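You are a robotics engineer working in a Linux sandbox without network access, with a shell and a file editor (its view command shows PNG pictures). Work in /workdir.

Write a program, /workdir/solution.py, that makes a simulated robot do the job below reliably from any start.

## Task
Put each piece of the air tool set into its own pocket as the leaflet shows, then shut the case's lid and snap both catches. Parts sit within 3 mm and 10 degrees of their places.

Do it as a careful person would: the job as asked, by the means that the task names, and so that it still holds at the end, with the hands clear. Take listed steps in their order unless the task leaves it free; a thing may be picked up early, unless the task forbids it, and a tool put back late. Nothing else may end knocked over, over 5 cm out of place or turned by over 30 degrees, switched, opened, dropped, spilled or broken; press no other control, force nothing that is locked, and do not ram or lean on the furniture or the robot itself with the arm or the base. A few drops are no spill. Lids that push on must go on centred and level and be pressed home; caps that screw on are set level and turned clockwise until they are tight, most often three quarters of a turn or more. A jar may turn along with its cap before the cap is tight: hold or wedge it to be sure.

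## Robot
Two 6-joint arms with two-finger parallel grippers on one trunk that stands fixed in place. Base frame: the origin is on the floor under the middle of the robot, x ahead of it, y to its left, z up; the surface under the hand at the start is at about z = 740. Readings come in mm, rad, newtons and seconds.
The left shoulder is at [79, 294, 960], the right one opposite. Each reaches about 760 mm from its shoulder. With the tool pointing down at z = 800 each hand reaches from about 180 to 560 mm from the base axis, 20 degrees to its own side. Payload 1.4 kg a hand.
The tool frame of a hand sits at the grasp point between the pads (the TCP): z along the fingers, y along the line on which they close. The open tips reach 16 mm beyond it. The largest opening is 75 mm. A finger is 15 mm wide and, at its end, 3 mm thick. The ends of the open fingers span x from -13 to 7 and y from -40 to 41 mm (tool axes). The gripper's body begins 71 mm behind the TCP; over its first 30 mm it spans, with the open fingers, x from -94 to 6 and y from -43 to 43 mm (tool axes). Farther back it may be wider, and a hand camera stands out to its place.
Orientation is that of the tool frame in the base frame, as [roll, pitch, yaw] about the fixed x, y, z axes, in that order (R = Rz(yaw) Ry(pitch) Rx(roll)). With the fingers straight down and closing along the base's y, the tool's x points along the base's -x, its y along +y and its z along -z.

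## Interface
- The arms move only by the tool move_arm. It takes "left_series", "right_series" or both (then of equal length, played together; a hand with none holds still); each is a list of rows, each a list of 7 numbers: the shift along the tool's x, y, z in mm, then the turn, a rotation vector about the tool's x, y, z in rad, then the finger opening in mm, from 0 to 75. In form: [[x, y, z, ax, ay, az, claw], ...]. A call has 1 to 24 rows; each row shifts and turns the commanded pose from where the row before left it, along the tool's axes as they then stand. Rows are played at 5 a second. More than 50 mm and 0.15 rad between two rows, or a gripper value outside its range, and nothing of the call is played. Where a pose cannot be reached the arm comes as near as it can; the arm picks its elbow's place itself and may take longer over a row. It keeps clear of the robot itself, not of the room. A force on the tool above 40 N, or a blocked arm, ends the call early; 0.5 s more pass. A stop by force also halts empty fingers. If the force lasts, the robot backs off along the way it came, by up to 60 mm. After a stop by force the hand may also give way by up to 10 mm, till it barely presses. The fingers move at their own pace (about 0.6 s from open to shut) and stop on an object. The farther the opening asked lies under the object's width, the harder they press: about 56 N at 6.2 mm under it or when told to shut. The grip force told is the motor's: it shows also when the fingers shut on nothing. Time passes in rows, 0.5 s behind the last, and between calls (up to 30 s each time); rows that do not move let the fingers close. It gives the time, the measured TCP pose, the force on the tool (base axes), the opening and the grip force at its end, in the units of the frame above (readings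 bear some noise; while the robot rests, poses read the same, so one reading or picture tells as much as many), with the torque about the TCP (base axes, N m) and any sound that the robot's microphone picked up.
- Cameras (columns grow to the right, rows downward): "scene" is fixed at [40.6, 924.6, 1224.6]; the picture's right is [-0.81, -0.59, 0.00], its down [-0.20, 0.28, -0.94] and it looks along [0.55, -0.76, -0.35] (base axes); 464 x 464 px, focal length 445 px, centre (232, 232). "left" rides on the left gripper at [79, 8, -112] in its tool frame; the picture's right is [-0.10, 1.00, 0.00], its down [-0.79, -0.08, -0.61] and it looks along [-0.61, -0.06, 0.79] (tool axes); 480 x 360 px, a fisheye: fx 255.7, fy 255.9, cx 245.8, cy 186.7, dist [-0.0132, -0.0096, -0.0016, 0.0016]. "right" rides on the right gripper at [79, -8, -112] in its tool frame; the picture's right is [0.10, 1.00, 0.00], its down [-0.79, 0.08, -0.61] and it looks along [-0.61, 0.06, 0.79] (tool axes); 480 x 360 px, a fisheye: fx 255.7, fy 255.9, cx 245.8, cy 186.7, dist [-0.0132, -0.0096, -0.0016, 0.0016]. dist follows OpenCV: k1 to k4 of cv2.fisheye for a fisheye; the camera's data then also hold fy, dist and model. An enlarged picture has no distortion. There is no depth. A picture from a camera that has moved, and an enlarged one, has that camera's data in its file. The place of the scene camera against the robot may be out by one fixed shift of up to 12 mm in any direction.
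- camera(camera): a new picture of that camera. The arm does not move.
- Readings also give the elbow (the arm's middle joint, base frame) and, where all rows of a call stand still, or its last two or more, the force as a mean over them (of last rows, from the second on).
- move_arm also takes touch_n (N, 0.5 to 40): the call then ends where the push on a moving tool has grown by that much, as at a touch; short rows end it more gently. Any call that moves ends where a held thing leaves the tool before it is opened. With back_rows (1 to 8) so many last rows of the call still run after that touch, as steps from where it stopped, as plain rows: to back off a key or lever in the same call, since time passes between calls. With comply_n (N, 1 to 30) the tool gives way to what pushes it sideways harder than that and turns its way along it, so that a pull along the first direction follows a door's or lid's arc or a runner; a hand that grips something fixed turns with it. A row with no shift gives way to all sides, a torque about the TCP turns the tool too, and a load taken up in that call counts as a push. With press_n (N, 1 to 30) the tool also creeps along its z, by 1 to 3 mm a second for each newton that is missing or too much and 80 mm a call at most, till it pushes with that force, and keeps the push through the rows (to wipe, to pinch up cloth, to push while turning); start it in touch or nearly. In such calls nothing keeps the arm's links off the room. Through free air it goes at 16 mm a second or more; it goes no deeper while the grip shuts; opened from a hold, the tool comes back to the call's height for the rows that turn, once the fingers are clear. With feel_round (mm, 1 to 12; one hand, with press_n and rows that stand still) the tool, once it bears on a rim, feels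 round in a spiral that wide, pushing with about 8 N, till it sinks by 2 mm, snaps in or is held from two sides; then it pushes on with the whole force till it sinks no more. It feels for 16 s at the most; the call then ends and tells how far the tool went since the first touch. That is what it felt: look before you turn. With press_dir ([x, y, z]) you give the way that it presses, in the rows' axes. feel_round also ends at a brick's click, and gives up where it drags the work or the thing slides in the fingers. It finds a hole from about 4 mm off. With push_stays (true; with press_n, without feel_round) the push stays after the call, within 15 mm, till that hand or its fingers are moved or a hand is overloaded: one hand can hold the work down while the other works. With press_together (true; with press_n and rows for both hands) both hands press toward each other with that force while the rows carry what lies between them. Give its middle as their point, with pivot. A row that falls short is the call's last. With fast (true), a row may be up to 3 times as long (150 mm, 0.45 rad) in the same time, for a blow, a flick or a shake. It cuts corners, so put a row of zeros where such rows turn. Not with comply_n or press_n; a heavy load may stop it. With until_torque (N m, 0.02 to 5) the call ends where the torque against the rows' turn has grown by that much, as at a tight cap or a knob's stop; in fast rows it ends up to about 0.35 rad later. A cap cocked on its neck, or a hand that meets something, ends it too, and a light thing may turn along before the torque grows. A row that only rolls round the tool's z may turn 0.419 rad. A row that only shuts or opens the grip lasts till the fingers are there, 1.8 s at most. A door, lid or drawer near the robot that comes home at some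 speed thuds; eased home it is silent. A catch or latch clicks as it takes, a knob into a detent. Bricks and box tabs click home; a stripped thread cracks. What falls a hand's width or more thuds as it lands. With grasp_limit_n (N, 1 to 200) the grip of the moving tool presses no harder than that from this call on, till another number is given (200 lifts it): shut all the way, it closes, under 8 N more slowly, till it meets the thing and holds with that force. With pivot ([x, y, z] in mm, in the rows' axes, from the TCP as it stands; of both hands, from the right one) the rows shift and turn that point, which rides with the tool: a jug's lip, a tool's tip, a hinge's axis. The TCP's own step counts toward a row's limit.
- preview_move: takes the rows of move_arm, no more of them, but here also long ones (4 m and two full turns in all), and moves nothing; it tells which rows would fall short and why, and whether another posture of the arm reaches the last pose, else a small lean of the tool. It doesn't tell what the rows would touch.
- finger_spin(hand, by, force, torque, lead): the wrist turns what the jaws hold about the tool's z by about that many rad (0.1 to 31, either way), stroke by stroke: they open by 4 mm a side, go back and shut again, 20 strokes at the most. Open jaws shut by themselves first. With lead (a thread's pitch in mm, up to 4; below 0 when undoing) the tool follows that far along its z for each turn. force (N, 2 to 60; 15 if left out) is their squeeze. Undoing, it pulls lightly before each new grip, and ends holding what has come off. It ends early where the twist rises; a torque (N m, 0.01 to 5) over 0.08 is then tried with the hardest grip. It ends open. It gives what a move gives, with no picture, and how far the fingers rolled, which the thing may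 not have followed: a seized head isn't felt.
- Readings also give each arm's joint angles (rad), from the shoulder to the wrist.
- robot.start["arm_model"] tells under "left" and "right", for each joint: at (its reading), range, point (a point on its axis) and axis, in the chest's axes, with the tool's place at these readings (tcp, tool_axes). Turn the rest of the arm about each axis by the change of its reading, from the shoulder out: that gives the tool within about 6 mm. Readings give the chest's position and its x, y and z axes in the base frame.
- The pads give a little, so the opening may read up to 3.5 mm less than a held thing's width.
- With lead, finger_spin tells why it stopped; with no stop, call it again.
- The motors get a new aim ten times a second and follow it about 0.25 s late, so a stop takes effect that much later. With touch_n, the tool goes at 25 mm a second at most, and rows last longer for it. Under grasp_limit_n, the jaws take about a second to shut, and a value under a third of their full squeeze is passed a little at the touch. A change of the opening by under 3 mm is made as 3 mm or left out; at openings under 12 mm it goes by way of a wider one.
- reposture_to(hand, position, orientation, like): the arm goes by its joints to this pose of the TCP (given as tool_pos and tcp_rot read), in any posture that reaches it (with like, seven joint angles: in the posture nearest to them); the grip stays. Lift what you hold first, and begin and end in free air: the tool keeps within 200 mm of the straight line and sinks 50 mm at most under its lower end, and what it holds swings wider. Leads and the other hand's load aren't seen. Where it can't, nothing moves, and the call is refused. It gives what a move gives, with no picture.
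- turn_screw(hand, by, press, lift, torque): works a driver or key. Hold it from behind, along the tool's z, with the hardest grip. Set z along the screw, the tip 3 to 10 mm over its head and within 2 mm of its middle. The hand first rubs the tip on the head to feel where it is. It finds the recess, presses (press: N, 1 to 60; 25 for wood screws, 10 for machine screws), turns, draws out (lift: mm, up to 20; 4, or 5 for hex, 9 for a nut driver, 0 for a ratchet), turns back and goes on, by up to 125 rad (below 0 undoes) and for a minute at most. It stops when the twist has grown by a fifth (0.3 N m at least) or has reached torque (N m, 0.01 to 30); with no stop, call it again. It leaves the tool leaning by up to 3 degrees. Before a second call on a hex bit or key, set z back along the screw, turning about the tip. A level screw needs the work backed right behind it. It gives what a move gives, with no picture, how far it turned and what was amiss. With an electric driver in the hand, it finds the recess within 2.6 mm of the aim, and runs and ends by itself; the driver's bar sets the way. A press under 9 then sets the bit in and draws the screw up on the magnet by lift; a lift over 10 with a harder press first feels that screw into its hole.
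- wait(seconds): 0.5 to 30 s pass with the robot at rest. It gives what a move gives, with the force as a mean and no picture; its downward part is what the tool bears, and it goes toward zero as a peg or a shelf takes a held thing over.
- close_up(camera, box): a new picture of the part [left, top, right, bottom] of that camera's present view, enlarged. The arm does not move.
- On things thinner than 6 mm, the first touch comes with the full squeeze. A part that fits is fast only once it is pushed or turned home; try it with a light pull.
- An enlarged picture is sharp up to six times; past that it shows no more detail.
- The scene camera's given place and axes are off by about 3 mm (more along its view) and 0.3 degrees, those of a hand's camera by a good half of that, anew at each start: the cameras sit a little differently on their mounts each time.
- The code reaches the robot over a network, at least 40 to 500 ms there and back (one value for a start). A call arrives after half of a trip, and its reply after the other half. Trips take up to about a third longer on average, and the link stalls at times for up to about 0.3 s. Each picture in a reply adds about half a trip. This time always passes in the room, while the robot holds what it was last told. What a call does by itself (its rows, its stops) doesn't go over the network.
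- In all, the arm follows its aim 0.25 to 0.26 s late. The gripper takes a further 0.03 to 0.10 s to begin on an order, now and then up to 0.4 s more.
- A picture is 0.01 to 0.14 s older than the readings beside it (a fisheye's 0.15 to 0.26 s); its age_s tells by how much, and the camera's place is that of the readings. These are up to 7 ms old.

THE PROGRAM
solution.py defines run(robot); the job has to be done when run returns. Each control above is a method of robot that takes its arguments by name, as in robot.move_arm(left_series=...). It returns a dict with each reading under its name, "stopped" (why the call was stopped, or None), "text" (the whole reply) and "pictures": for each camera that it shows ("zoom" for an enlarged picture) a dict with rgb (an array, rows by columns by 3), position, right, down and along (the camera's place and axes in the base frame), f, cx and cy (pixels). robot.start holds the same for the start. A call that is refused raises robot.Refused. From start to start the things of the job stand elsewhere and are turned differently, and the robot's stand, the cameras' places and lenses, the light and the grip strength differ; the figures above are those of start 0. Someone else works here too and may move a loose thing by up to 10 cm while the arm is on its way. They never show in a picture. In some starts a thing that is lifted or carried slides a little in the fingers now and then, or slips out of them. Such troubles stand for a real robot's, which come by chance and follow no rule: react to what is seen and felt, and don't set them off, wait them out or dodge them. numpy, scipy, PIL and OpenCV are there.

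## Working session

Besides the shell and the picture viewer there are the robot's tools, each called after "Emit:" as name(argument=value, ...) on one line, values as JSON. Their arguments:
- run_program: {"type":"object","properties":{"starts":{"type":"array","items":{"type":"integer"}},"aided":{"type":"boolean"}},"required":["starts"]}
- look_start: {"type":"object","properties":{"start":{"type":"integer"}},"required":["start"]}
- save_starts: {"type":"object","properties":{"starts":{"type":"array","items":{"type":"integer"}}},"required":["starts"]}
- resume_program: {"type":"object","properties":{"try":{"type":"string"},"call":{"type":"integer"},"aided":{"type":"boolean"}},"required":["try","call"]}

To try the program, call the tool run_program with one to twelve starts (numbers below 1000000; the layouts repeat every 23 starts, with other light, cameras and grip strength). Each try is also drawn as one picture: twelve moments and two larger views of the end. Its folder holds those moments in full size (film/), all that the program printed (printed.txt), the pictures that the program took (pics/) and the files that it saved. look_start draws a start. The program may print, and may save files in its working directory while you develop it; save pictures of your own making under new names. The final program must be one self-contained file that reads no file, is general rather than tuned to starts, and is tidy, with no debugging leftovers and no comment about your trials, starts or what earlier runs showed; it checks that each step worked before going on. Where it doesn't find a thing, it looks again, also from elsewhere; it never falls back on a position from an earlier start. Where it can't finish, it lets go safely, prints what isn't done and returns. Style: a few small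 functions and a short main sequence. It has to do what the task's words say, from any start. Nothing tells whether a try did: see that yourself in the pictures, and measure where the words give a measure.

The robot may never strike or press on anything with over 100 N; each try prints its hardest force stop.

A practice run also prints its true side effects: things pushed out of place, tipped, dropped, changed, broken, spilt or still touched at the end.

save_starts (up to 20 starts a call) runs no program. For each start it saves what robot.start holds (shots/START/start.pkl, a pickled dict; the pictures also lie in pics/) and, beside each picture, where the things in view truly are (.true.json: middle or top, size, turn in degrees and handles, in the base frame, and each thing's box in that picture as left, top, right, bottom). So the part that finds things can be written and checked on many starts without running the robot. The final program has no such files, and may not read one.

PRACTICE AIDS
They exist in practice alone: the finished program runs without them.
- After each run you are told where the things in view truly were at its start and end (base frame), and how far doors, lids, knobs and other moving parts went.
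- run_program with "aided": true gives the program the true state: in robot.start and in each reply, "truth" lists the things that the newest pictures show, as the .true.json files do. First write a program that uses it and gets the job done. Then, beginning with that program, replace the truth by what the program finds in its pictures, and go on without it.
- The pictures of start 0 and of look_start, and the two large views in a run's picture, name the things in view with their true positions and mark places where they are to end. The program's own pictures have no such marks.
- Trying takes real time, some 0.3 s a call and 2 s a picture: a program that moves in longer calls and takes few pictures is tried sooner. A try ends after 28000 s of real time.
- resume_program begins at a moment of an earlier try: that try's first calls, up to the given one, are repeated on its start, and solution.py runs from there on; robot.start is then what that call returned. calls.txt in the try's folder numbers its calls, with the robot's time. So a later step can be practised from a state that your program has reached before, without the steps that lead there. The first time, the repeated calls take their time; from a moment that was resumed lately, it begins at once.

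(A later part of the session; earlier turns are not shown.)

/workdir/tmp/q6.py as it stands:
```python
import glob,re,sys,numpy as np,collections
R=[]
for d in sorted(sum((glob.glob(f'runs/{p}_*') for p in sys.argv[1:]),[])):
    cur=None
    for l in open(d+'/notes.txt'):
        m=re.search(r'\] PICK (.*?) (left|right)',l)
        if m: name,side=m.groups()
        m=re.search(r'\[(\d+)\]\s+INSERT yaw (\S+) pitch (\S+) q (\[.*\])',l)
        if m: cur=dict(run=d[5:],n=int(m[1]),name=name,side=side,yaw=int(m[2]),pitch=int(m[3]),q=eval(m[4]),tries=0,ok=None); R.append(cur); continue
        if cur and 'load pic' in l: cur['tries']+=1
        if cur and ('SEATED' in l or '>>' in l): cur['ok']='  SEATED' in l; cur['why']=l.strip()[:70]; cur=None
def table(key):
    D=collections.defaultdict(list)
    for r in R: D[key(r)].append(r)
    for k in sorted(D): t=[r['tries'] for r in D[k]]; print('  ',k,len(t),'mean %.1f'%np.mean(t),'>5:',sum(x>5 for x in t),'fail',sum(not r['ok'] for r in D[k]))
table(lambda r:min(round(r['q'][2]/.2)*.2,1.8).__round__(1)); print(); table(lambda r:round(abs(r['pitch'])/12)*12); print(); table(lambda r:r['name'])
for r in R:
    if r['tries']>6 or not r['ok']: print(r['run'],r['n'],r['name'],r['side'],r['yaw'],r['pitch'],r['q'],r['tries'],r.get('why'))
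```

Emit:
run_program(starts=[93,96,98,100,105,106,107,108,109,111,112,113], aided=true)

```text
start 93: the program ran to its end; ended at 1440 s after 546 calls; force stops 0; side effects: none; picture: runs/063_start93/film.png
truly, at the start (base frame, mm): blow gun middle [652.0, 335.0, 751.0], turned 128.0 degrees; dial gauge middle [663.0, -10.0, 752.0], turned -78.0 degrees; thread tape roll middle [521.0, -217.0, 749.0], turned -163.0 degrees; tire chuck middle [369.0, 268.0, 749.0], turned -107.0 degrees; quick coupler middle [625.0, -122.0, 762.0], turned 101.0 degrees; hex reducer middle [561.0, -404.0, 755.0], turned -12.0 degrees; quick coupler middle [622.0, -395.0, 762.0], turned -26.0 degrees; hex reducer middle [346.0, -238.0, 755.0], turned 37.0 degrees; steel nipple middle [605.0, -195.0, 760.0], turned -5.0 degrees; steel nipple middle [354.0, 47.0, 760.0], turned 75.0 degrees; steel nipple middle [373.0, -100.0, 760.0], turned -105.0 degrees; tee connector middle [652.0, 494.0, 748.0], turned -143.0 degrees; elbow connector middle [446.0, 402.0, 748.0], turned -1.0 degrees; straight connector middle [492.0, 334.0, 748.0], turned -88.0 degrees; left case catch middle [396.0, 135.0, 757.0], turned to 60.0 degrees (shut 0.0, open 60.0); air tool case middle [502.0, 50.0, 752.0], turned -90.0 degrees
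truly, at the end (base frame, mm): blow gun middle [526.0, 116.0, 766.0], turned -90.0 degrees; dial gauge middle [533.0, 16.0, 766.0], turned -89.0 degrees; thread tape roll middle [544.0, -50.0, 767.0], turned -140.0 degrees; tire chuck middle [437.0, 125.0, 768.0], turned -90.0 degrees; quick coupler middle [487.0, -59.0, 770.0], turned 81.0 degrees; hex reducer middle [440.0, -21.0, 772.0], turned 91.0 degrees; quick coupler middle [440.0, -59.0, 770.0], turned 15.0 degrees; hex reducer middle [487.0, -20.0, 772.0], turned 90.0 degrees; steel nipple middle [453.0, 50.0, 774.0], turned 30.0 degrees; steel nipple middle [472.0, 19.0, 774.0], turned 31.0 degrees; steel nipple middle [434.0, 19.0, 774.0], turned -88.0 degrees; tee connector middle [515.0, 93.0, 767.0], turned -89.0 degrees; elbow connector middle [471.0, 90.0, 767.0], turned -90.0 degrees; straight connector middle [466.0, 151.0, 768.0], turned -90.0 degrees
truly, parts that move: left case catch turns from 0 (shut) to 60 (open) degrees: 60 at the start, -0 to 60 on the way, -0 at the end; right case catch turns from 0 (shut) to 60 (open) degrees: 60 at the start, -0 to 60 on the way, -0 at the end; clear case lid turns from 0 (shut) to 108 (open) degrees: 108 at the start, -0 to 108 on the way, -0 at the end
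>> Setback: the hex reducer slipped out of the jaws.
>> The case is packed, shut and snapped.
real 1473.42 cpu 235.37 calls 546 pics 196

start 96: the program ran to its end; ended at 970 s after 421 calls; force stops 0; side effects: none; picture: runs/063_start96/film.png
truly, at the start (base frame, mm): blow gun middle [560.0, 228.0, 751.0], turned 49.0 degrees; dial gauge middle [601.0, -367.0, 752.0], turned 155.0 degrees; thread tape roll middle [470.0, -383.0, 749.0], turned 88.0 degrees; tire chuck middle [456.0, 168.0, 749.0], turned -94.0 degrees; quick coupler middle [482.0, -496.0, 762.0], turned 143.0 degrees; hex reducer middle [535.0, -239.0, 755.0], turned -163.0 degrees; quick coupler middle [509.0, -326.0, 762.0], turned 123.0 degrees; hex reducer middle [431.0, -521.0, 755.0], turned 118.0 degrees; steel nipple middle [767.0, -345.0, 760.0], turned 16.0 degrees; steel nipple middle [337.0, -252.0, 760.0], turned -84.0 degrees; steel nipple middle [663.0, -253.0, 760.0], turned 88.0 degrees; tee connector middle [352.0, 88.0, 748.0], turned -48.0 degrees; elbow connector middle [481.0, 391.0, 748.0], turned -119.0 degrees; straight connector middle [369.0, 204.0, 748.0], turned -78.0 degrees; left case catch middle [396.0, 35.0, 757.0], turned to 60.0 degrees (shut 0.0, open 60.0); air tool case middle [502.0, -50.0, 752.0], turned -90.0 degrees
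truly, at the end (base frame, mm): blow gun middle [534.0, 14.0, 766.0], turned -90.0 degrees; dial gauge middle [539.0, -88.0, 766.0], turned -91.0 degrees; thread tape roll middle [550.0, -151.0, 767.0], turned 108.0 degrees; tire chuck middle [442.0, 23.0, 768.0], turned -89.0 degrees; quick coupler middle [446.0, -161.0, 770.0], turned -176.0 degrees; hex reducer middle [492.0, -122.0, 772.0], turned -150.0 degrees; quick coupler middle [492.0, -162.0, 770.0], turned 123.0 degrees; hex reducer middle [445.0, -122.0, 772.0], turned 150.0 degrees; steel nipple middle [461.0, -53.0, 774.0], turned 30.0 degrees; steel nipple middle [480.0, -83.0, 774.0], turned -89.0 degrees; steel nipple middle [442.0, -83.0, 774.0], turned 90.0 degrees; tee connector middle [524.0, -9.0, 767.0], turned -90.0 degrees; elbow connector middle [480.0, -14.0, 767.0], turned -90.0 degrees; straight connector middle [475.0, 48.0, 768.0], turned -90.0 degrees
truly, parts that move: left case catch turns from 0 (shut) to 60 (open) degrees: 60 at the start, 0.1 to 60 on the way, 0.1 at the end; right case catch turns from 0 (shut) to 60 (open) degrees: 60 at the start, -0 to 60 on the way, -0 at the end; clear case lid turns from 0 (shut) to 108 (open) degrees: 108 at the start, -0 to 108 on the way, -0 at the end
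>> The case is packed, shut and snapped.
real 1130.77 cpu 171.93 calls 421 pics 161

start 98: the program ran to its end; ended at 988 s after 445 calls; force stops 0; side effects: none; picture: runs/063_start98/film.png
truly, at the start (base frame, mm): blow gun middle [536.0, 332.0, 751.0], turned -91.0 degrees; dial gauge middle [515.0, -217.0, 752.0], turned 17.0 degrees; thread tape roll middle [312.0, -278.0, 749.0], turned 111.0 degrees; tire chuck middle [305.0, 332.0, 749.0], turned -122.0 degrees; quick coupler middle [393.0, -267.0, 762.0], turned -136.0 degrees; hex reducer middle [612.0, -107.0, 755.0], turned -156.0 degrees; quick coupler middle [513.0, -296.0, 762.0], turned -78.0 degrees; hex reducer middle [574.0, -395.0, 755.0], turned -133.0 degrees; steel nipple middle [247.0, 104.0, 760.0], turned -113.0 degrees; steel nipple middle [451.0, -215.0, 760.0], turned 69.0 degrees; steel nipple middle [515.0, -120.0, 760.0], turned -40.0 degrees; tee connector middle [462.0, 446.0, 748.0], turned -54.0 degrees; elbow connector middle [490.0, 530.0, 748.0], turned -7.0 degrees; straight connector middle [433.0, 304.0, 748.0], turned 123.0 degrees; left case catch middle [296.0, 135.0, 757.0], turned to 60.0 degrees (shut 0.0, open 60.0); air tool case middle [402.0, 50.0, 752.0], turned -90.0 degrees
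truly, at the end (base frame, mm): blow gun middle [434.0, 114.0, 766.0], turned -90.0 degrees; dial gauge middle [439.0, 11.0, 766.0], turned -91.0 degrees; thread tape roll middle [450.0, -52.0, 767.0], turned -149.0 degrees; tire chuck middle [343.0, 123.0, 768.0], turned -90.0 degrees; quick coupler middle [393.0, -63.0, 770.0], turned -95.0 degrees; hex reducer middle [345.0, -23.0, 772.0], turned 150.0 degrees; quick coupler middle [346.0, -63.0, 770.0], turned -38.0 degrees; hex reducer middle [392.0, -22.0, 772.0], turned -90.0 degrees; steel nipple middle [379.0, 18.0, 774.0], turned -154.0 degrees; steel nipple middle [342.0, 17.0, 774.0], turned 30.0 degrees; steel nipple middle [361.0, 47.0, 774.0], turned 152.0 degrees; tee connector middle [422.0, 90.0, 767.0], turned -90.0 degrees; elbow connector middle [380.0, 86.0, 767.0], turned -90.0 degrees; straight connector middle [375.0, 148.0, 768.0], turned 90.0 degrees
truly, parts that move: left case catch turns from 0 (shut) to 60 (open) degrees: 60 at the start, -0 to 60 on the way, -0 at the end; right case catch turns from 0 (shut) to 60 (open) degrees: 60 at the start, -0 to 60 on the way, -0 at the end; clear case lid turns from 0 (shut) to 108 (open) degrees: 108 at the start, -0 to 108 on the way, -0 at the end
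>> The case is packed, shut and snapped.
real 1173.72 cpu 175.20 calls 445 pics 175

start 100: the program ran to its end; ended at 986 s after 412 calls; force stops 0; side effects: none; picture: runs/063_start100/film.png
truly, at the start (base frame, mm): blow gun middle [553.0, 285.0, 751.0], turned -152.0 degrees; dial gauge middle [602.0, -365.0, 752.0], turned 98.0 degrees; thread tape roll middle [408.0, -191.0, 749.0], turned -119.0 degrees; tire chuck middle [417.0, 337.0, 749.0], turned -137.0 degrees; quick coupler middle [320.0, -94.0, 762.0], turned 155.0 degrees; hex reducer middle [294.0, 104.0, 755.0], turned -74.0 degrees; quick coupler middle [379.0, -305.0, 762.0], turned 131.0 degrees; hex reducer middle [324.0, -266.0, 755.0], turned 36.0 degrees; steel nipple middle [677.0, -172.0, 760.0], turned 29.0 degrees; steel nipple middle [309.0, -378.0, 760.0], turned -53.0 degrees; steel nipple middle [525.0, -333.0, 760.0], turned 92.0 degrees; tee connector middle [415.0, 540.0, 748.0], turned 18.0 degrees; elbow connector middle [322.0, 234.0, 748.0], turned 53.0 degrees; straight connector middle [334.0, 446.0, 748.0], turned 26.0 degrees; left case catch middle [346.0, 135.0, 757.0], turned to 60.0 degrees (shut 0.0, open 60.0); right case catch middle [346.0, -35.0, 757.0], turned to 60.0 degrees (shut 0.0, open 60.0)
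truly, at the end (base frame, mm): blow gun middle [484.0, 114.0, 766.0], turned -90.0 degrees; dial gauge middle [489.0, 12.0, 766.0], turned -92.0 degrees; thread tape roll middle [502.0, -52.0, 767.0], turned -138.0 degrees; tire chuck middle [393.0, 123.0, 768.0], turned -90.0 degrees; quick coupler middle [442.0, -62.0, 770.0], turned 156.0 degrees; hex reducer middle [396.0, -22.0, 772.0], turned -150.0 degrees; quick coupler middle [397.0, -62.0, 770.0], turned 131.0 degrees; hex reducer middle [443.0, -21.0, 772.0], turned 90.0 degrees; steel nipple middle [392.0, 18.0, 774.0], turned 90.0 degrees; steel nipple middle [430.0, 16.0, 774.0], turned 30.0 degrees; steel nipple middle [410.0, 48.0, 774.0], turned 151.0 degrees; tee connector middle [473.0, 91.0, 767.0], turned -90.0 degrees; elbow connector middle [429.0, 87.0, 767.0], turned -90.0 degrees; straight connector middle [425.0, 149.0, 768.0], turned -90.0 degrees
truly, parts that move: left case catch turns from 0 (shut) to 60 (open) degrees: 60 at the start, -0 to 60 on the way, -0 at the end; right case catch turns from 0 (shut) to 60 (open) degrees: 60 at the start, -0 to 60 on the way, -0 at the end; clear case lid turns from 0 (shut) to 108 (open) degrees: 108 at the start, -0 to 108 on the way, -0 at the end
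>> The case is packed, shut and snapped.
real 1143.27 cpu 171.80 calls 412 pics 161

start 105: the program ran to its end; ended at 1186 s after 492 calls; force stops 0; side effects: none; picture: runs/063_start105/film.png
truly, at the start (base frame, mm): blow gun middle [700.0, 273.0, 751.0], turned 144.0 degrees; dial gauge middle [469.0, -226.0, 752.0], turned -9.0 degrees; thread tape roll middle [623.0, -481.0, 749.0], turned 123.0 degrees; tire chuck middle [441.0, 254.0, 749.0], turned -129.0 degrees; quick coupler middle [448.0, -357.0, 762.0], turned -140.0 degrees; hex reducer middle [612.0, -200.0, 755.0], turned -118.0 degrees; quick coupler middle [553.0, -248.0, 762.0], turned 87.0 degrees; hex reducer middle [433.0, -460.0, 755.0], turned -176.0 degrees; steel nipple middle [578.0, -356.0, 760.0], turned -57.0 degrees; steel nipple middle [718.0, -228.0, 760.0], turned -136.0 degrees; steel nipple middle [701.0, -374.0, 760.0], turned -174.0 degrees; tee connector middle [574.0, 215.0, 748.0], turned 45.0 degrees; elbow connector middle [531.0, 306.0, 748.0], turned -85.0 degrees; straight connector middle [476.0, 365.0, 748.0], turned 33.0 degrees; left case catch middle [446.0, 85.0, 757.0], turned to 60.0 degrees (shut 0.0, open 60.0); air tool case middle [552.0, 0.0, 752.0], turned -90.0 degrees
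truly, at the end (base frame, mm): blow gun middle [585.0, 62.0, 766.0], turned -90.0 degrees; dial gauge middle [589.0, -39.0, 766.0], turned -91.0 degrees; thread tape roll middle [601.0, -101.0, 767.0], turned 163.0 degrees; tire chuck middle [492.0, 73.0, 768.0], turned -90.0 degrees; quick coupler middle [542.0, -112.0, 770.0], turned -100.0 degrees; hex reducer middle [542.0, -72.0, 772.0], turned -150.0 degrees; quick coupler middle [495.0, -113.0, 770.0], turned 116.0 degrees; hex reducer middle [495.0, -72.0, 772.0], turned -150.0 degrees; steel nipple middle [492.0, -33.0, 774.0], turned 30.0 degrees; steel nipple middle [510.0, -2.0, 774.0], turned -90.0 degrees; steel nipple middle [531.0, -33.0, 774.0], turned -151.0 degrees; tee connector middle [575.0, 42.0, 767.0], turned -90.0 degrees; elbow connector middle [531.0, 36.0, 767.0], turned -90.0 degrees; straight connector middle [525.0, 99.0, 768.0], turned 90.0 degrees
truly, parts that move: left case catch turns from 0 (shut) to 60 (open) degrees: 60 at the start, 0.1 to 60 on the way, 0.1 at the end; right case catch turns from 0 (shut) to 60 (open) degrees: 60 at the start, 0.1 to 60 on the way, 0.1 at the end; clear case lid turns from 0 (shut) to 108 (open) degrees: 108 at the start, -0 to 108 on the way, -0 at the end
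>> Setback: the blow gun slipped out of the jaws.
>> Setback: the quick coupler slipped out of the jaws.
>> The case is packed, shut and snapped.
real 1355.47 cpu 244.15 calls 492 pics 197

start 106: the program ran to its end; ended at 1294 s after 562 calls; force stops 0; side effects: none; picture: runs/063_start106/film.png
truly, at the start (base frame, mm): blow gun middle [579.0, 314.0, 751.0], turned 63.0 degrees; dial gauge middle [639.0, -84.0, 752.0], turned -153.0 degrees; thread tape roll middle [412.0, -430.0, 749.0], turned -147.0 degrees; tire chuck middle [310.0, 354.0, 749.0], turned -95.0 degrees; quick coupler middle [477.0, -158.0, 762.0], turned -91.0 degrees; hex reducer middle [295.0, 128.0, 755.0], turned -114.0 degrees; quick coupler middle [649.0, -208.0, 762.0], turned -14.0 degrees; hex reducer middle [539.0, -292.0, 755.0], turned 32.0 degrees; steel nipple middle [787.0, -264.0, 760.0], turned 129.0 degrees; steel nipple middle [505.0, -355.0, 760.0], turned 37.0 degrees; steel nipple middle [338.0, -183.0, 760.0], turned 103.0 degrees; tee connector middle [435.0, 422.0, 748.0], turned 59.0 degrees; elbow connector middle [530.0, 457.0, 748.0], turned -12.0 degrees; straight connector middle [428.0, 256.0, 748.0], turned -38.0 degrees; left case catch middle [346.0, 135.0, 757.0], turned to 60.0 degrees (shut 0.0, open 60.0); air tool case middle [452.0, 50.0, 752.0], turned -90.0 degrees
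truly, at the end (base frame, mm): blow gun middle [484.0, 113.0, 766.0], turned -90.0 degrees; dial gauge middle [490.0, 11.0, 766.0], turned -91.0 degrees; thread tape roll middle [502.0, -52.0, 767.0], turned -127.0 degrees; tire chuck middle [393.0, 124.0, 768.0], turned -90.0 degrees; quick coupler middle [395.0, -63.0, 770.0], turned -113.0 degrees; hex reducer middle [442.0, -22.0, 772.0], turned 150.0 degrees; quick coupler middle [442.0, -62.0, 770.0], turned 6.0 degrees; hex reducer middle [395.0, -22.0, 772.0], turned 90.0 degrees; steel nipple middle [411.0, 47.0, 774.0], turned -150.0 degrees; steel nipple middle [392.0, 16.0, 774.0], turned 90.0 degrees; steel nipple middle [431.0, 17.0, 774.0], turned 151.0 degrees; tee connector middle [473.0, 91.0, 767.0], turned -90.0 degrees; elbow connector middle [428.0, 88.0, 767.0], turned -90.0 degrees; straight connector middle [425.0, 149.0, 768.0], turned -90.0 degrees
truly, parts that move: left case catch turns from 0 (shut) to 60 (open) degrees: 60 at the start, -0 to 60 on the way, -0 at the end; right case catch turns from 0 (shut) to 60 (open) degrees: 60 at the start, -0 to 60 on the way, -0 at the end; clear case lid turns from 0 (shut) to 108 (open) degrees: 108 at the start, -0 to 108 on the way, -0 at the end
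>> Setback: the quick coupler has turned too far in the jaws.
>> Setback: the quick coupler slipped out of the jaws.
>> The case is packed, shut and snapped.
real 1523.11 cpu 351.17 calls 562 pics 214

start 107: the program ran to its end; ended at 875 s after 426 calls; force stops 0; side effects: none; picture: runs/063_start107/film.png
truly, at the start (base frame, mm): blow gun middle [503.0, 297.0, 751.0], turned 2.0 degrees; dial gauge middle [608.0, -124.0, 752.0], turned 177.0 degrees; thread tape roll middle [552.0, -255.0, 749.0], turned -174.0 degrees; tire chuck middle [363.0, 357.0, 749.0], turned -89.0 degrees; quick coupler middle [693.0, -180.0, 762.0], turned 2.0 degrees; hex reducer middle [428.0, -174.0, 755.0], turned -49.0 degrees; quick coupler middle [322.0, -196.0, 762.0], turned -160.0 degrees; hex reducer middle [375.0, -156.0, 755.0], turned -108.0 degrees; steel nipple middle [453.0, -305.0, 760.0], turned 83.0 degrees; steel nipple middle [362.0, -244.0, 760.0], turned -22.0 degrees; steel nipple middle [508.0, -357.0, 760.0], turned -74.0 degrees; tee connector middle [580.0, 384.0, 748.0], turned -62.0 degrees; elbow connector middle [293.0, 181.0, 748.0], turned -115.0 degrees; straight connector middle [462.0, 380.0, 748.0], turned 155.0 degrees; left case catch middle [346.0, 135.0, 757.0], turned to 60.0 degrees (shut 0.0, open 60.0); air tool case middle [452.0, 50.0, 752.0], turned -90.0 degrees
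truly, at the end (base frame, mm): blow gun middle [484.0, 114.0, 766.0], turned -90.0 degrees; dial gauge middle [490.0, 11.0, 766.0], turned -91.0 degrees; thread tape roll middle [500.0, -51.0, 767.0], turned -174.0 degrees; tire chuck middle [391.0, 123.0, 768.0], turned -90.0 degrees; quick coupler middle [396.0, -62.0, 770.0], turned -3.0 degrees; hex reducer middle [396.0, -23.0, 772.0], turned -30.0 degrees; quick coupler middle [442.0, -62.0, 770.0], turned -140.0 degrees; hex reducer middle [442.0, -22.0, 772.0], turned -150.0 degrees; steel nipple middle [410.0, 48.0, 774.0], turned 150.0 degrees; steel nipple middle [430.0, 16.0, 774.0], turned 30.0 degrees; steel nipple middle [392.0, 17.0, 774.0], turned 30.0 degrees; tee connector middle [473.0, 91.0, 767.0], turned -90.0 degrees; elbow connector middle [430.0, 88.0, 767.0], turned -90.0 degrees; straight connector middle [423.0, 149.0, 768.0], turned 90.0 degrees
truly, parts that move: left case catch turns from 0 (shut) to 60 (open) degrees: 60 at the start, -0 to 60 on the way, -0 at the end; right case catch turns from 0 (shut) to 60 (open) degrees: 60 at the start, 0.1 to 60 on the way, 0.1 at the end; clear case lid turns from 0 (shut) to 108 (open) degrees: 108 at the start, -0 to 108 on the way, -0 at the end
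>> The case is packed, shut and snapped.
real 1132.25 cpu 171.77 calls 426 pics 171

start 108: the program ran to its end; ended at 1231 s after 485 calls; force stops 0; side effects: none; picture: runs/063_start108/film.png
truly, at the start (base frame, mm): blow gun middle [447.0, 197.0, 751.0], turned -3.0 degrees; dial gauge middle [460.0, -558.0, 752.0], turned 124.0 degrees; thread tape roll middle [312.0, -264.0, 749.0], turned -40.0 degrees; tire chuck middle [310.0, 255.0, 749.0], turned -83.0 degrees; quick coupler middle [368.0, -403.0, 762.0], turned 86.0 degrees; hex reducer middle [405.0, -248.0, 755.0], turned -69.0 degrees; quick coupler middle [254.0, -507.0, 762.0], turned 24.0 degrees; hex reducer middle [471.0, -296.0, 755.0], turned 158.0 degrees; steel nipple middle [260.0, -189.0, 760.0], turned 35.0 degrees; steel nipple middle [243.0, -343.0, 760.0], turned 51.0 degrees; steel nipple middle [460.0, -468.0, 760.0], turned -52.0 degrees; tee connector middle [634.0, 265.0, 748.0], turned 165.0 degrees; elbow connector middle [550.0, -98.0, 748.0], turned -101.0 degrees; straight connector middle [262.0, 161.0, 748.0], turned 177.0 degrees; left case catch middle [296.0, 35.0, 757.0], turned to 60.0 degrees (shut 0.0, open 60.0); right case catch middle [296.0, -135.0, 757.0], turned to 60.0 degrees (shut 0.0, open 60.0)
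truly, at the end (base frame, mm): blow gun middle [432.0, 15.0, 766.0], turned -91.0 degrees; dial gauge middle [437.0, -88.0, 766.0], turned -92.0 degrees; thread tape roll middle [447.0, -152.0, 767.0], turned 60.0 degrees; tire chuck middle [341.0, 25.0, 768.0], turned -91.0 degrees; quick coupler middle [390.0, -160.0, 770.0], turned 105.0 degrees; hex reducer middle [343.0, -121.0, 772.0], turned -30.0 degrees; quick coupler middle [342.0, -162.0, 770.0], turned 63.0 degrees; hex reducer middle [389.0, -122.0, 772.0], turned 149.0 degrees; steel nipple middle [377.0, -83.0, 774.0], turned 89.0 degrees; steel nipple middle [339.0, -83.0, 774.0], turned 150.0 degrees; steel nipple middle [358.0, -52.0, 774.0], turned 30.0 degrees; tee connector middle [421.0, -9.0, 767.0], turned -91.0 degrees; elbow connector middle [377.0, -13.0, 767.0], turned -91.0 degrees; straight connector middle [375.0, 48.0, 768.0], turned 90.0 degrees
truly, parts that move: left case catch turns from 0 (shut) to 60 (open) degrees: 60 at the start, -0 to 60 on the way, -0 at the end; right case catch turns from 0 (shut) to 60 (open) degrees: 60 at the start, 0.1 to 60 on the way, 0.1 at the end; clear case lid turns from 0 (shut) to 108 (open) degrees: 108 at the start, -0 to 108 on the way, -0 at the end
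>> Setback: the fingers missed the elbow connector.
>> The case is packed, shut and snapped.
real 1280.83 cpu 203.13 calls 485 pics 179

start 109: the program ran to its end; ended at 1006 s after 467 calls; force stops 0; side effects: none; picture: runs/063_start109/film.png
truly, at the start (base frame, mm): blow gun middle [532.0, 231.0, 751.0], turned 96.0 degrees; dial gauge middle [513.0, -433.0, 752.0], turned 55.0 degrees; thread tape roll middle [601.0, -117.0, 749.0], turned 53.0 degrees; tire chuck middle [392.0, 330.0, 749.0], turned -72.0 degrees; quick coupler middle [518.0, -281.0, 762.0], turned -110.0 degrees; hex reducer middle [251.0, -60.0, 755.0], turned 128.0 degrees; quick coupler middle [336.0, -229.0, 762.0], turned 162.0 degrees; hex reducer middle [276.0, -434.0, 755.0], turned -116.0 degrees; steel nipple middle [324.0, -298.0, 760.0], turned -51.0 degrees; steel nipple middle [299.0, -186.0, 760.0], turned -70.0 degrees; steel nipple middle [405.0, -393.0, 760.0], turned -165.0 degrees; tee connector middle [277.0, 378.0, 748.0], turned -81.0 degrees; elbow connector middle [334.0, 199.0, 748.0], turned 26.0 degrees; straight connector middle [260.0, 56.0, 748.0], turned 18.0 degrees; left case catch middle [296.0, 85.0, 757.0], turned to 60.0 degrees (shut 0.0, open 60.0); air tool case middle [402.0, 0.0, 752.0], turned -90.0 degrees
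truly, at the end (base frame, mm): blow gun middle [435.0, 63.0, 766.0], turned -91.0 degrees; dial gauge middle [440.0, -39.0, 766.0], turned -90.0 degrees; thread tape roll middle [450.0, -102.0, 767.0], turned 133.0 degrees; tire chuck middle [342.0, 74.0, 768.0], turned -90.0 degrees; quick coupler middle [392.0, -112.0, 770.0], turned -90.0 degrees; hex reducer middle [347.0, -73.0, 772.0], turned 90.0 degrees; quick coupler middle [346.0, -112.0, 770.0], turned 162.0 degrees; hex reducer middle [392.0, -72.0, 772.0], turned -151.0 degrees; steel nipple middle [360.0, -2.0, 774.0], turned 30.0 degrees; steel nipple middle [380.0, -33.0, 774.0], turned -30.0 degrees; steel nipple middle [342.0, -34.0, 774.0], turned -90.0 degrees; tee connector middle [422.0, 41.0, 767.0], turned -91.0 degrees; elbow connector middle [380.0, 38.0, 767.0], turned -90.0 degrees; straight connector middle [376.0, 98.0, 768.0], turned 90.0 degrees
truly, parts that move: left case catch turns from 0 (shut) to 60 (open) degrees: 60 at the start, 0.1 to 60 on the way, 0.1 at the end; right case catch turns from 0 (shut) to 60 (open) degrees: 60 at the start, 0.1 to 60 on the way, 0.1 at the end; clear case lid turns from 0 (shut) to 108 (open) degrees: 108 at the start, -0 to 108 on the way, -0 at the end
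>> The case is packed, shut and snapped.
real 1232.94 cpu 188.70 calls 467 pics 185

start 111: the program ran to its end; ended at 1160 s after 511 calls; force stops 0; side effects: none; picture: runs/063_start111/film.png
truly, at the start (base frame, mm): blow gun middle [671.0, 312.0, 751.0], turned -102.0 degrees; dial gauge middle [727.0, -107.0, 752.0], turned -19.0 degrees; thread tape roll middle [599.0, -257.0, 749.0], turned 152.0 degrees; tire chuck middle [465.0, 335.0, 749.0], turned -99.0 degrees; quick coupler middle [428.0, -299.0, 762.0], turned 84.0 degrees; hex reducer middle [421.0, 12.0, 755.0], turned -112.0 degrees; quick coupler middle [492.0, -426.0, 762.0], turned 145.0 degrees; hex reducer middle [482.0, -290.0, 755.0], turned -138.0 degrees; steel nipple middle [419.0, -175.0, 760.0], turned -147.0 degrees; steel nipple middle [676.0, -189.0, 760.0], turned 16.0 degrees; steel nipple middle [580.0, -365.0, 760.0], turned -3.0 degrees; tee connector middle [442.0, 203.0, 748.0], turned -112.0 degrees; elbow connector middle [526.0, 299.0, 748.0], turned -150.0 degrees; straight connector middle [567.0, 374.0, 748.0], turned 86.0 degrees; right case catch middle [446.0, -85.0, 757.0], turned to 60.0 degrees (shut 0.0, open 60.0)
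truly, at the end (base frame, mm): blow gun middle [575.0, 62.0, 766.0], turned -91.0 degrees; dial gauge middle [579.0, -39.0, 766.0], turned -90.0 degrees; thread tape roll middle [590.0, -102.0, 767.0], turned 174.0 degrees; tire chuck middle [482.0, 73.0, 768.0], turned -91.0 degrees; quick coupler middle [483.0, -111.0, 770.0], turned 104.0 degrees; hex reducer middle [483.0, -72.0, 772.0], turned -150.0 degrees; quick coupler middle [530.0, -113.0, 770.0], turned -175.0 degrees; hex reducer middle [531.0, -73.0, 772.0], turned -151.0 degrees; steel nipple middle [519.0, -33.0, 774.0], turned -149.0 degrees; steel nipple middle [500.0, -2.0, 774.0], turned 91.0 degrees; steel nipple middle [481.0, -33.0, 774.0], turned 30.0 degrees; tee connector middle [563.0, 41.0, 767.0], turned -90.0 degrees; elbow connector middle [519.0, 36.0, 767.0], turned -91.0 degrees; straight connector middle [516.0, 97.0, 768.0], turned 89.0 degrees
truly, parts that move: right case catch turns from 0 (shut) to 60 (open) degrees: 60 at the start, -0 to 60 on the way, -0 at the end; left case catch turns from 0 (shut) to 60 (open) degrees: 60 at the start, -0 to 60 on the way, -0 at the end; clear case lid turns from 0 (shut) to 108 (open) degrees: 108 at the start, -0 to 108 on the way, -0 at the end
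>> Setback: the dial gauge slipped out of the jaws.
>> The case is packed, shut and snapped.
real 1383.45 cpu 231.01 calls 511 pics 183

start 112: the program ran to its end; ended at 1020 s after 426 calls; force stops 0; side effects: none; picture: runs/063_start112/film.png
truly, at the start (base frame, mm): blow gun middle [552.0, 285.0, 751.0], turned -11.0 degrees; dial gauge middle [325.0, -298.0, 752.0], turned -125.0 degrees; thread tape roll middle [510.0, -396.0, 749.0], turned 169.0 degrees; tire chuck middle [428.0, 178.0, 749.0], turned -99.0 degrees; quick coupler middle [649.0, -18.0, 762.0], turned 134.0 degrees; hex reducer middle [565.0, -533.0, 755.0], turned -175.0 degrees; quick coupler middle [475.0, -256.0, 762.0], turned -120.0 degrees; hex reducer middle [582.0, -391.0, 755.0], turned -119.0 degrees; steel nipple middle [417.0, -397.0, 760.0], turned -140.0 degrees; steel nipple middle [404.0, -261.0, 760.0], turned 125.0 degrees; steel nipple middle [407.0, -339.0, 760.0], turned 167.0 degrees; tee connector middle [379.0, 298.0, 748.0], turned 24.0 degrees; elbow connector middle [573.0, 147.0, 748.0], turned 176.0 degrees; straight connector middle [333.0, 134.0, 748.0], turned -20.0 degrees; left case catch middle [346.0, 35.0, 757.0], turned to 60.0 degrees (shut 0.0, open 60.0); air tool case middle [451.0, -50.0, 752.0], turned -90.0 degrees
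truly, at the end (base frame, mm): blow gun middle [484.0, 14.0, 766.0], turned -90.0 degrees; dial gauge middle [490.0, -89.0, 766.0], turned -90.0 degrees; thread tape roll middle [501.0, -153.0, 767.0], turned -170.0 degrees; tire chuck middle [393.0, 23.0, 768.0], turned -90.0 degrees; quick coupler middle [396.0, -161.0, 770.0], turned 134.0 degrees; hex reducer middle [443.0, -123.0, 772.0], turned -150.0 degrees; quick coupler middle [444.0, -163.0, 770.0], turned -138.0 degrees; hex reducer middle [395.0, -122.0, 772.0], turned -90.0 degrees; steel nipple middle [410.0, -53.0, 774.0], turned -89.0 degrees; steel nipple middle [431.0, -83.0, 774.0], turned 150.0 degrees; steel nipple middle [392.0, -84.0, 774.0], turned -150.0 degrees; tee connector middle [472.0, -8.0, 767.0], turned -89.0 degrees; elbow connector middle [430.0, -13.0, 767.0], turned -90.0 degrees; straight connector middle [426.0, 49.0, 768.0], turned -90.0 degrees
truly, parts that move: left case catch turns from 0 (shut) to 60 (open) degrees: 60 at the start, -0 to 60 on the way, -0 at the end; right case catch turns from 0 (shut) to 60 (open) degrees: 60 at the start, 0.1 to 60 on the way, 0.1 at the end; clear case lid turns from 0 (shut) to 108 (open) degrees: 108 at the start, -0 to 108 on the way, -0 at the end
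>> The case is packed, shut and snapped.
real 1150.02 cpu 164.85 calls 426 pics 164

start 113: the program ran to its end; ended at 1251 s after 556 calls; force stops 0; side effects: none; picture: runs/063_start113/film.png
truly, at the start (base frame, mm): blow gun middle [627.0, 319.0, 751.0], turned 39.0 degrees; dial gauge middle [564.0, -380.0, 752.0], turned 11.0 degrees; thread tape roll middle [502.0, -550.0, 749.0], turned -69.0 degrees; tire chuck middle [494.0, 192.0, 749.0], turned -128.0 degrees; quick coupler middle [760.0, -381.0, 762.0], turned 101.0 degrees; hex reducer middle [348.0, -230.0, 755.0], turned 43.0 degrees; quick coupler middle [373.0, -450.0, 762.0], turned 120.0 degrees; hex reducer middle [669.0, -199.0, 755.0], turned 35.0 degrees; steel nipple middle [399.0, -339.0, 760.0], turned -82.0 degrees; steel nipple middle [424.0, -414.0, 760.0], turned -174.0 degrees; steel nipple middle [693.0, -323.0, 760.0], turned -83.0 degrees; tee connector middle [405.0, 152.0, 748.0], turned 33.0 degrees; elbow connector middle [421.0, 289.0, 748.0], turned -1.0 degrees; straight connector middle [690.0, 82.0, 748.0], turned 96.0 degrees; right case catch middle [396.0, -185.0, 757.0], turned to 60.0 degrees (shut 0.0, open 60.0)
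truly, at the end (base frame, mm): blow gun middle [534.0, -37.0, 766.0], turned -90.0 degrees; dial gauge middle [539.0, -139.0, 766.0], turned -89.0 degrees; thread tape roll middle [550.0, -201.0, 767.0], turned -28.0 degrees; tire chuck middle [442.0, -29.0, 768.0], turned -90.0 degrees; quick coupler middle [445.0, -212.0, 770.0], turned 122.0 degrees; hex reducer middle [492.0, -172.0, 772.0], turned 30.0 degrees; quick coupler middle [494.0, -212.0, 770.0], turned 161.0 degrees; hex reducer middle [445.0, -173.0, 772.0], turned 30.0 degrees; steel nipple middle [460.0, -102.0, 774.0], turned -89.0 degrees; steel nipple middle [441.0, -133.0, 774.0], turned -149.0 degrees; steel nipple middle [479.0, -133.0, 774.0], turned -88.0 degrees; tee connector middle [524.0, -60.0, 767.0], turned -89.0 degrees; elbow connector middle [479.0, -64.0, 767.0], turned -89.0 degrees; straight connector middle [472.0, -2.0, 768.0], turned 92.0 degrees
truly, parts that move: right case catch turns from 0 (shut) to 60 (open) degrees: 60 at the start, -0 to 60 on the way, -0 at the end; left case catch turns from 0 (shut) to 60 (open) degrees: 60 at the start, -0 to 60 on the way, -0 at the end; clear case lid turns from 0 (shut) to 108 (open) degrees: 108 at the start, -0 to 108 on the way, -0 at the end
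>> The case is packed, shut and snapped.
real 1337.73 cpu 208.53 calls 556 pics 206
```

```bash
cd /workdir && export OMP_NUM_THREADS=1 OPENBLAS_NUM_THREADS=1 && X="reply: None" W=200 ./n 063_start106 | grep -B22 -A30 "turned too far"; echo ------; X="reply: None" W=200 ./n 063_start108 | grep -B12 -A14 "missed the elbow"; ./py tmp/q6.py 063; ./py tmp/q6.py 061
```

```text
[395] SEATED pic 151 quick coupler met 0.78 [-1.1 0.1 0. ] mid [ -11.7 -111.9 6.5] TRUE [ -9. -112. 6.] yaw 96 tilt 0 case [451
[397] again pic 152 quick coupler (array([1.8, 2. , 0. ]), 0)
[397] PICK quick coupler right [ 479.7 -159.4 762. ] z0 -0.00 yaw 20 pitch -15 tilt 0 w 25.40 t 858.20
[403] load pic 154 met 0.36 n 36 gap 23.60 grip [-1.5 0. -1.2 0. 0. 0. ]
[403] INSERT yaw 40 pitch -15 q [0.61, 0.68, 1.71, 0.49, 1.55, -0.09] z -15.50
[405] load pic 155 met 0.68 n 38 gap 23.60 grip [-8.2 -0.1 -1.8 0.1 10.7 -0.1]
[405] case met 0.79 miss [-1.3 -3. 31.6 -3.6 10.2 -0. ] z 16.11 znom 14.06 mid [ -55.5 -112.6 37.7] TRUE [ -55. -115. 22.] yaw 28 tilt 0 case [451
[408] case met 0.77 miss [ 0.2 0.4 17. -0. -0.4 -0.2] z 1.46 znom -0.37 mid [ -58.6 -111.5 23.5] TRUE [ -56. -113. 7.] yaw 28 tilt 8 case [451
[410] load pic 157 met 0.65 n 2 gap 23.60 grip [-9.8 0. -0.5 0.2 15. -0.1]
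[410] case met 0.78 miss [-2.2 -0.3 28.3 -1.6 4.4 -0.2] z 12.79 znom 11.76 mid [ -59.1 -111.8 34.7] TRUE [ -58. -114. 19.] yaw 28 tilt 7 case [451
[413] case met 0.77 miss [ 1.8 0.9 16.4 0. -0.7 0.3] z 0.91 znom 0.07 mid [ -57.3 -110.5 22.9] TRUE [ -56. -113. 7.] yaw 29 tilt 8 case [451
[415] load pic 159 met 0.62 n 2 gap 23.60 grip [-11.8 0.1 0.7 0.3 20.9 -0.1]
[415] case met 0.77 miss [-1.8 -0.5 28.6 -2.1 5.6 0.3] z 13.09 znom 12.57 mid [ -58.3 -111.5 35. ] TRUE [ -58. -114. 20.] yaw 29 tilt 7 case [451
[418] case met 0.75 miss [ 3.1 1.1 16.6 0.4 -1.1 -0.1] z 1.11 znom 1.09 mid [ -56.3 -110.1 23.1] TRUE [ -56. -113. 7.] yaw 28 tilt 7 case [451
[420] load pic 161 met 0.67 n 38 gap 23.60 grip [-14.4 0.1 2.8 0.4 30.2 -0.1]
[420] case met 0.75 miss [-1.7 -0.5 29. -2.9 8.4 -0.3] z 13.50 znom 13.97 mid [ -57.3 -110.8 35.3] TRUE [ -58. -114. 20.] yaw 28 tilt 7 case [451
[423] case met 0.76 miss [ 1.8 0.4 17.2 0.4 -1.3 0.1] z 1.72 znom 3.41 mid [ -57.3 -111.2 23.7] TRUE [ -57. -114. 8.] yaw 29 tilt 11 case [45
[425] load pic 163 met 0.67 n 38 gap 23.60 grip [-10.5 -0.7 -6.7 0.7 31.6 -0.2]
[425] case met 0.73 miss [-9.9 -4.7 34.4 -0.4 0.4 0.2] z 18.87 znom 16.86 mid [ -66. -119.5 40.9] TRUE [ -59. -115. 21.] yaw 29 tilt 11 case [45
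[427] case met 0.78 miss [ 0.1 -1.1 19.2 0.3 -1.3 -0.2] z 3.69 znom 2.27 mid [ -58.5 -113.2 25.7] TRUE [ -54. -111. 6.] yaw 28 tilt 0 case [451
[429] load pic 165 met 0.67 n 38 gap 23.60 grip [-15.3 -0.4 -3.3 0.7 61. -0.3]
[429] case met 0.74 miss [-15. -5.3 36.2 -9.8 26.7 0. ] z 20.68 znom 15.77 mid [ -62.8 -115.2 40. ] TRUE [ -56. -111. 20.] yaw 29 tilt 1 case [451
[429] >> Setback: the quick coupler has turned too far in the jaws.
[434] RELOCATE pic 167 right met 0.86 [456. 47.9] 0.51 lid 108.00 [108.0]
[434] SET DOWN [ 321.5 -239. ] -120.00 tilt 90
[435] reply: stopped in row 13 (right hand): the held thing left the tool; the commanded pose is now the measured one ['stopped in row 13 (right hand): the held thing left the tool; the commanded pose
[435] >> Setback: the quick coupler slipped out of the jaws.
[440] RELOCATE pic 169 right met 0.90 [456.5 47.5] 0.38 lid 108.00 [108.0]
[446] JUDGE pic 172 quick coupler [ 422.1 -188.8 748. ] True [(1.52, 90), (1.52, 90), (1.5, 90)] loose [(array([ 453.3, -155. , 752.7]), 90)] TRUE [450.0, -152.0, 753.0] 90
[448] again pic 173 quick coupler False
[454] JUDGE pic 176 quick coupler [ 453.3 -155. 748. ] False [(0.5, 104), (0.37, 144)] loose [] TRUE [542.0, -162.0, 753.0] 90
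[456] SUSPECTS pic 177 quick coupler [ 453.3 -155. 748. ] [(1.21, 146), (0.97, 153), (0.89, 5)] [array([ 540.8, -164.7, 750.5]), array([393.5, -32.8, 777.5]), array([438.4, -73.6, 783.4])]
[462] JUDGE pic 180 quick coupler [ 540.8 -164.7 750.5] True [(1.51, 92), (1.5, 92), (1.5, 92)] loose [(array([ 544.3, -165.5, 752.7]), 90)] TRUE [542.0, -162.0, 753.0] 90
[464] again pic 181 quick coupler (array([ 0.3, -0.2, 0. ]), -2)
[464] PICK quick coupler right [ 544.6 -165.7 752.7] z0 13.73 yaw -3 pitch -12 tilt 93 w 25.40 t 1067.80
[470] load pic 183 met 0.84 n 1 gap 23.80 grip [ 0.1 -0.4 -2.2 -0. -1.1 -0. ]
[470] SET DOWN [ 509.5 -230.9] 30.00 tilt 90
[472] load pic 184 met 0.90 n 2 gap 23.80 grip [ 0.1 -0.4 -2.2 -0. -1.1 -0. ]
[477] again pic 185 quick coupler (array([-2.9, -2.1, 0. ]), 0)
[477] PICK quick coupler right [ 517.6 -252.1 752.7] z0 11.35 yaw -50 pitch 28 tilt 87 w 25.40 t 1109.30
[485] load pic 187 met 0.96 n 1 gap 23.80 grip [ 2.8 1.4 2.3 -0.2 -0.2 0.4]
[485] SET DOWN [ 475.5 -305. ] 90.00 tilt 0
[487] load pic 188 met 0.94 n 2 gap 23.80 grip [ 2.8 1.4 2.3 -0.2 -0.2 0.4]
[492] again pic 189 quick coupler (array([1. , 3.1, 0. ]), 0)
[492] PICK quick coupler right [ 476.5 -301.9 762. ] z0 0.00 yaw 30 pitch -15 tilt 0 w 25.40 t 1142.40
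[498] load pic 191 met 0.97 n 1 gap 23.90 grip [ 0.8 -0.1 2.3 -0.1 -0.3 0. ]
[498] INSERT yaw 40 pitch -15 q [0.61, 0.68, 1.69, 0.51, 1.55, -0.09] z -15.50
[500] load pic 192 met 0.96 n 2 gap 23.90 grip [ 0.8 -0.1 2.3 -0.1 -0.3 0. ]
[500] case met 0.84 miss [-2.2 0.7 29.6 -0. 0.2 -0.1] z 14.15 znom 17.25 mid [ -58.8 -114.1 36.2] TRUE [ -56. -115. 37.] yaw -23 tilt 1 case [45
[502] case met 0.78 miss [-0.7 -0.1 7.8 -0.2 0. -0.1] z -7.75 znom -4.64 mid [ -58.3 -112.6 14.3] TRUE [ -55. -113. 15.] yaw -23 tilt 0 case [45
[504] case met 0.73 miss [-0.5 -0.1 -1. -0.1 0.1 -0.1] z -16.46 znom -13.36 mid [ -58.4 -112.4 5.6] TRUE [ -55. -113. 6.] yaw -23 tilt 1 case [45
[508] SEATED pic 195 quick coupler met 0.73 [-1.1 1. 0. ] mid [ -58.5 -111.9 6.5] TRUE [ -56. -113. 6.] yaw -23 tilt 0 case [45
[511] SEATED pic 196 straight connector met 0.96 [ 0.5 0.7 -0.3] mid [-29.6 98.2 3.1] TRUE [-26. 99. 4.] yaw 0 tilt 0 case [451.0, 
------
[80] load pic 44 met 0.97 n 1 gap 15.80 grip [-0.6 -0.1 0. -0. -0. -0.5]
[80] INSERT yaw -91 pitch 0 q [0.72, 0.82, 1.48, 0.85, 1.57, -0.86] z -5.20
[82] load pic 45 met 0.91 n 2 gap 15.80 grip [-0.6 -0.1 0. -0. -0. -0.5]
[82] case met 0.94 miss [ 0.5 2. 20.9 0.1 -0.1 0.5] z 15.68 znom 16.94 mid [-29.2 100.2 23.9] TRUE [-25. 100. 25.] yaw 180 tilt 0 case [401.0
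[84] case met 0.95 miss [ 1.4 -0.5 0.2 -0. -0.1 -0.2] z -5.04 znom -3.79 mid [-28.3 97.7 3.2] TRUE [-25. 98. 4.] yaw 180 tilt 1 case [401.0
[88] SEATED pic 47 straight connector met 0.70 [ 0.3 -0.7 3. ] mid [-29.6 98.2 3.1] TRUE [-25. 98. 3.] yaw 180 tilt 0 case [401.0
[92] RELOCATE pic 49 left met 1.00 [405.2 -46.2] -0.14 lid 108.00 [108.0]
[94] TAB pic 50 left [ 3.1 1.8 -2.9] met 0.98
[97] DRAWN 0 of 0 [405.2 -46.2] true [402.0, -50.0, 752.0]
[97] SWING left 108.00 15 gap 50.00
[102] again pic 51 elbow connector (array([ 4.4, -9.9, 0. ]), -1)
[102] PICK elbow connector right [549.5 -97.5 748.2] z0 -0.02 yaw 78 pitch -28 tilt 0 w 16.40 t 288.80
[108] >> Setback: the fingers missed the elbow connector.
[109] DRAWN 0 of 0 [405.2 -46.2] true None
[109] SWING left 15 108.00 gap 50.00
[118] RELOCATE pic 54 left met 1.00 [403.2 -45.8] -0.47 lid 108.00 [108.0]
[122] RELOCATE pic 56 left met 1.00 [403.9 -45.9] -0.57 lid 108.00 [108.0]
[124] TAB pic 57 left [ 0.4 1.9 -3.2] met 0.95
[128] DRAWN 0 of 0 [403.9 -45.9] true [399.0, -50.0, 752.0]
[128] SWING left 108.00 15 gap 50.00
[133] again pic 58 elbow connector (array([-1.9, 34.7, 0. ]), -37)
[133] DRAWN 0 of 0 [403.9 -45.9] true None
[133] SWING left 15 2 gap 50.00
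[133] SWING left 15 8 gap 50.00
[139] again pic 59 elbow connector (array([-0. , -5.4, 0. ]), -1)
[139] PICK elbow connector right [547.5 -68.3 748.2] z0 -0.04 yaw 40 pitch -28 tilt 0 w 16.40 t 414.60
[145] load pic 61 met 0.86 n 1 gap 15.60 grip [-0.4 -0.1 0.5 -0.6 -0.3 -1.4]
   0.8 6 mean 1.2 >5: 0 fail 1
   1.0 24 mean 1.5 >5: 1 fail 0
   1.2 53 mean 1.5 >5: 0 fail 4
   1.4 28 mean 1.3 >5: 0 fail 2
   1.6 23 mean 1.2 >5: 0 fail 0
   1.8 38 mean 1.3 >5: 1 fail 2

   0 48 mean 1.3 >5: 0 fail 2
   12 80 mean 1.4 >5: 1 fail 4
   24 30 mean 1.6 >5: 1 fail 3
   36 8 mean 1.1 >5: 0 fail 0
   48 6 mean 1.0 >5: 0 fail 0

   blow gun 13 mean 1.2 >5: 0 fail 1
   dial gauge 12 mean 2.3 >5: 1 fail 1
   elbow connector 12 mean 1.3 >5: 0 fail 1
   hex reducer 25 mean 1.3 >5: 0 fail 1
   quick coupler 26 mean 1.3 >5: 1 fail 3
   steel nipple 36 mean 1.6 >5: 0 fail 1
   straight connector 12 mean 1.1 >5: 0 fail 0
   tape roll 12 mean 1.1 >5: 0 fail 0
   tee connector 12 mean 1.2 >5: 0 fail 0
   tire chuck 12 mean 1.1 >5: 0 fail 1
063_start105 144 tire chuck left 90 -15 [0.3, 0.93, 1.34, 0.79, 1.31, 1.89] 1 [152]   NOT SEATED pic 70 tire chuck met 0.59 [-0.6 -0.3  0.4] mid [-6
063_start105 180 blow gun left -15 -29 [0.36, 1.02, 1.12, 0.49, 1.63, 0.09] 0 [181] >> Setback: the blow gun slipped out of the jaws.
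063_start105 402 quick coupler right 40 -15 [0.4, 0.84, 1.41, 0.65, 1.49, -0.29] 0 [403] >> Setback: the quick coupler slipped out of the jaws.
063_start106 403 quick coupler right 40 -15 [0.61, 0.68, 1.71, 0.49, 1.55, -0.09] 6 [429] >> Setback: the quick coupler has turned too far in the jaws.
063_start107 101 elbow connector left 0 0 [0.46, 0.97, 1.2, 0.97, 1.57, 0.45] 1 [109]   NOT SEATED pic 54 elbow connector met 0.38 [0.6 1.1 3.4] mid [
063_start109 309 dial gauge right 130 0 [0.67, 0.98, 1.18, 0.99, 1.57, -1.6] 2 [324]   NOT SEATED pic 131 dial gauge met 0.50 [-0.  -0.7  0.3] mid [ 
063_start113 332 dial gauge right -49 -28 [0.4, 1.03, 1.09, 0.86, 2.04, 1.21] 8 [374]   SEATED pic 148 dial gauge met 0.83 [-1.1 -0.6  0.4] mid [ 35.3
063_start93 238 steel nipple right 43 -28 [0.69, 0.92, 1.24, 0.49, 1.54, -0.06] 1 [248]   NOT SEATED pic 103 steel nipple met 0.56 [-0.4 -0.4 -0.2] mid 
063_start93 381 hex reducer right 60 -15 [0.56, 1.11, 0.9, 0.89, 1.45, -0.47] 0 [382] >> Setback: the hex reducer slipped out of the jaws.
063_start93 472 quick coupler right 31 -27 [0.55, 0.67, 1.77, 0.23, 1.58, 0.01] 1 [482]   NOT SEATED pic 174 quick coupler met 0.59 [0.4 0.4 0. ] mid [ 
   0.8 3 mean 1.3 >5: 0 fail 0
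   1.0 26 mean 1.3 >5: 0 fail 0
   1.2 37 mean 1.7 >5: 1 fail 2
   1.4 39 mean 1.2 >5: 0 fail 0
   1.6 31 mean 1.3 >5: 0 fail 3
   1.8 28 mean 1.4 >5: 0 fail 1

   0 63 mean 1.2 >5: 0 fail 3
   12 69 mean 1.4 >5: 0 fail 1
   24 19 mean 1.1 >5: 0 fail 1
   36 9 mean 2.0 >5: 0 fail 0
   48 4 mean 3.8 >5: 1 fail 1

   blow gun 12 mean 1.3 >5: 0 fail 0
   dial gauge 13 mean 2.3 >5: 1 fail 2
   elbow connector 12 mean 1.2 >5: 0 fail 0
   hex reducer 22 mean 1.2 >5: 0 fail 0
   quick coupler 22 mean 1.1 >5: 0 fail 1
   steel nipple 35 mean 1.5 >5: 0 fail 1
   straight connector 12 mean 1.3 >5: 0 fail 0
   tape roll 11 mean 1.1 >5: 0 fail 0
   tee connector 12 mean 1.6 >5: 0 fail 0
   tire chuck 13 mean 1.2 >5: 0 fail 2
061_start72 128 tire chuck left -91 0 [0.69, 0.77, 1.56, 0.81, 1.57, -0.89] 2 [143]   NOT SEATED pic 68 tire chuck met 0.55 [ 0.9  0.7 -0.1] mid [-6
061_start72 404 quick coupler right 40 -15 [0.51, 0.55, 1.94, 0.4, 1.52, -0.18] 1 [414]   NOT SEATED pic 171 quick coupler met 0.60 [-1.6 -0.5  0. ] mid
061_start74 335 dial gauge right -20 -29 [0.6, 0.92, 1.28, 0.63, 1.97, 0.9] 0 [336] >> Setback: the dial gauge slipped out of the jaws.
061_start76 185 steel nipple left 0 -1 [0.72, 0.79, 1.53, 0.82, 1.56, 0.71] 1 [198]   NOT SEATED pic 85 steel nipple met 0.55 [ 0.5  0.9 -0.1] mid [
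061_start78 282 dial gauge right -29 -44 [0.66, 1.0, 1.22, 0.54, 2.27, 1.03] 8 [330]   NOT SEATED pic 142 dial gauge met 0.49 [ 3.6 -1.7 -0. ] mid [ 
061_start91 174 tire chuck left -90 -1 [0.4, 0.75, 1.6, 0.78, 1.55, -1.16] 1 [185]   NOT SEATED pic 81 tire chuck met 0.54 [-0.7 -1.6  0. ] mid [-6
```

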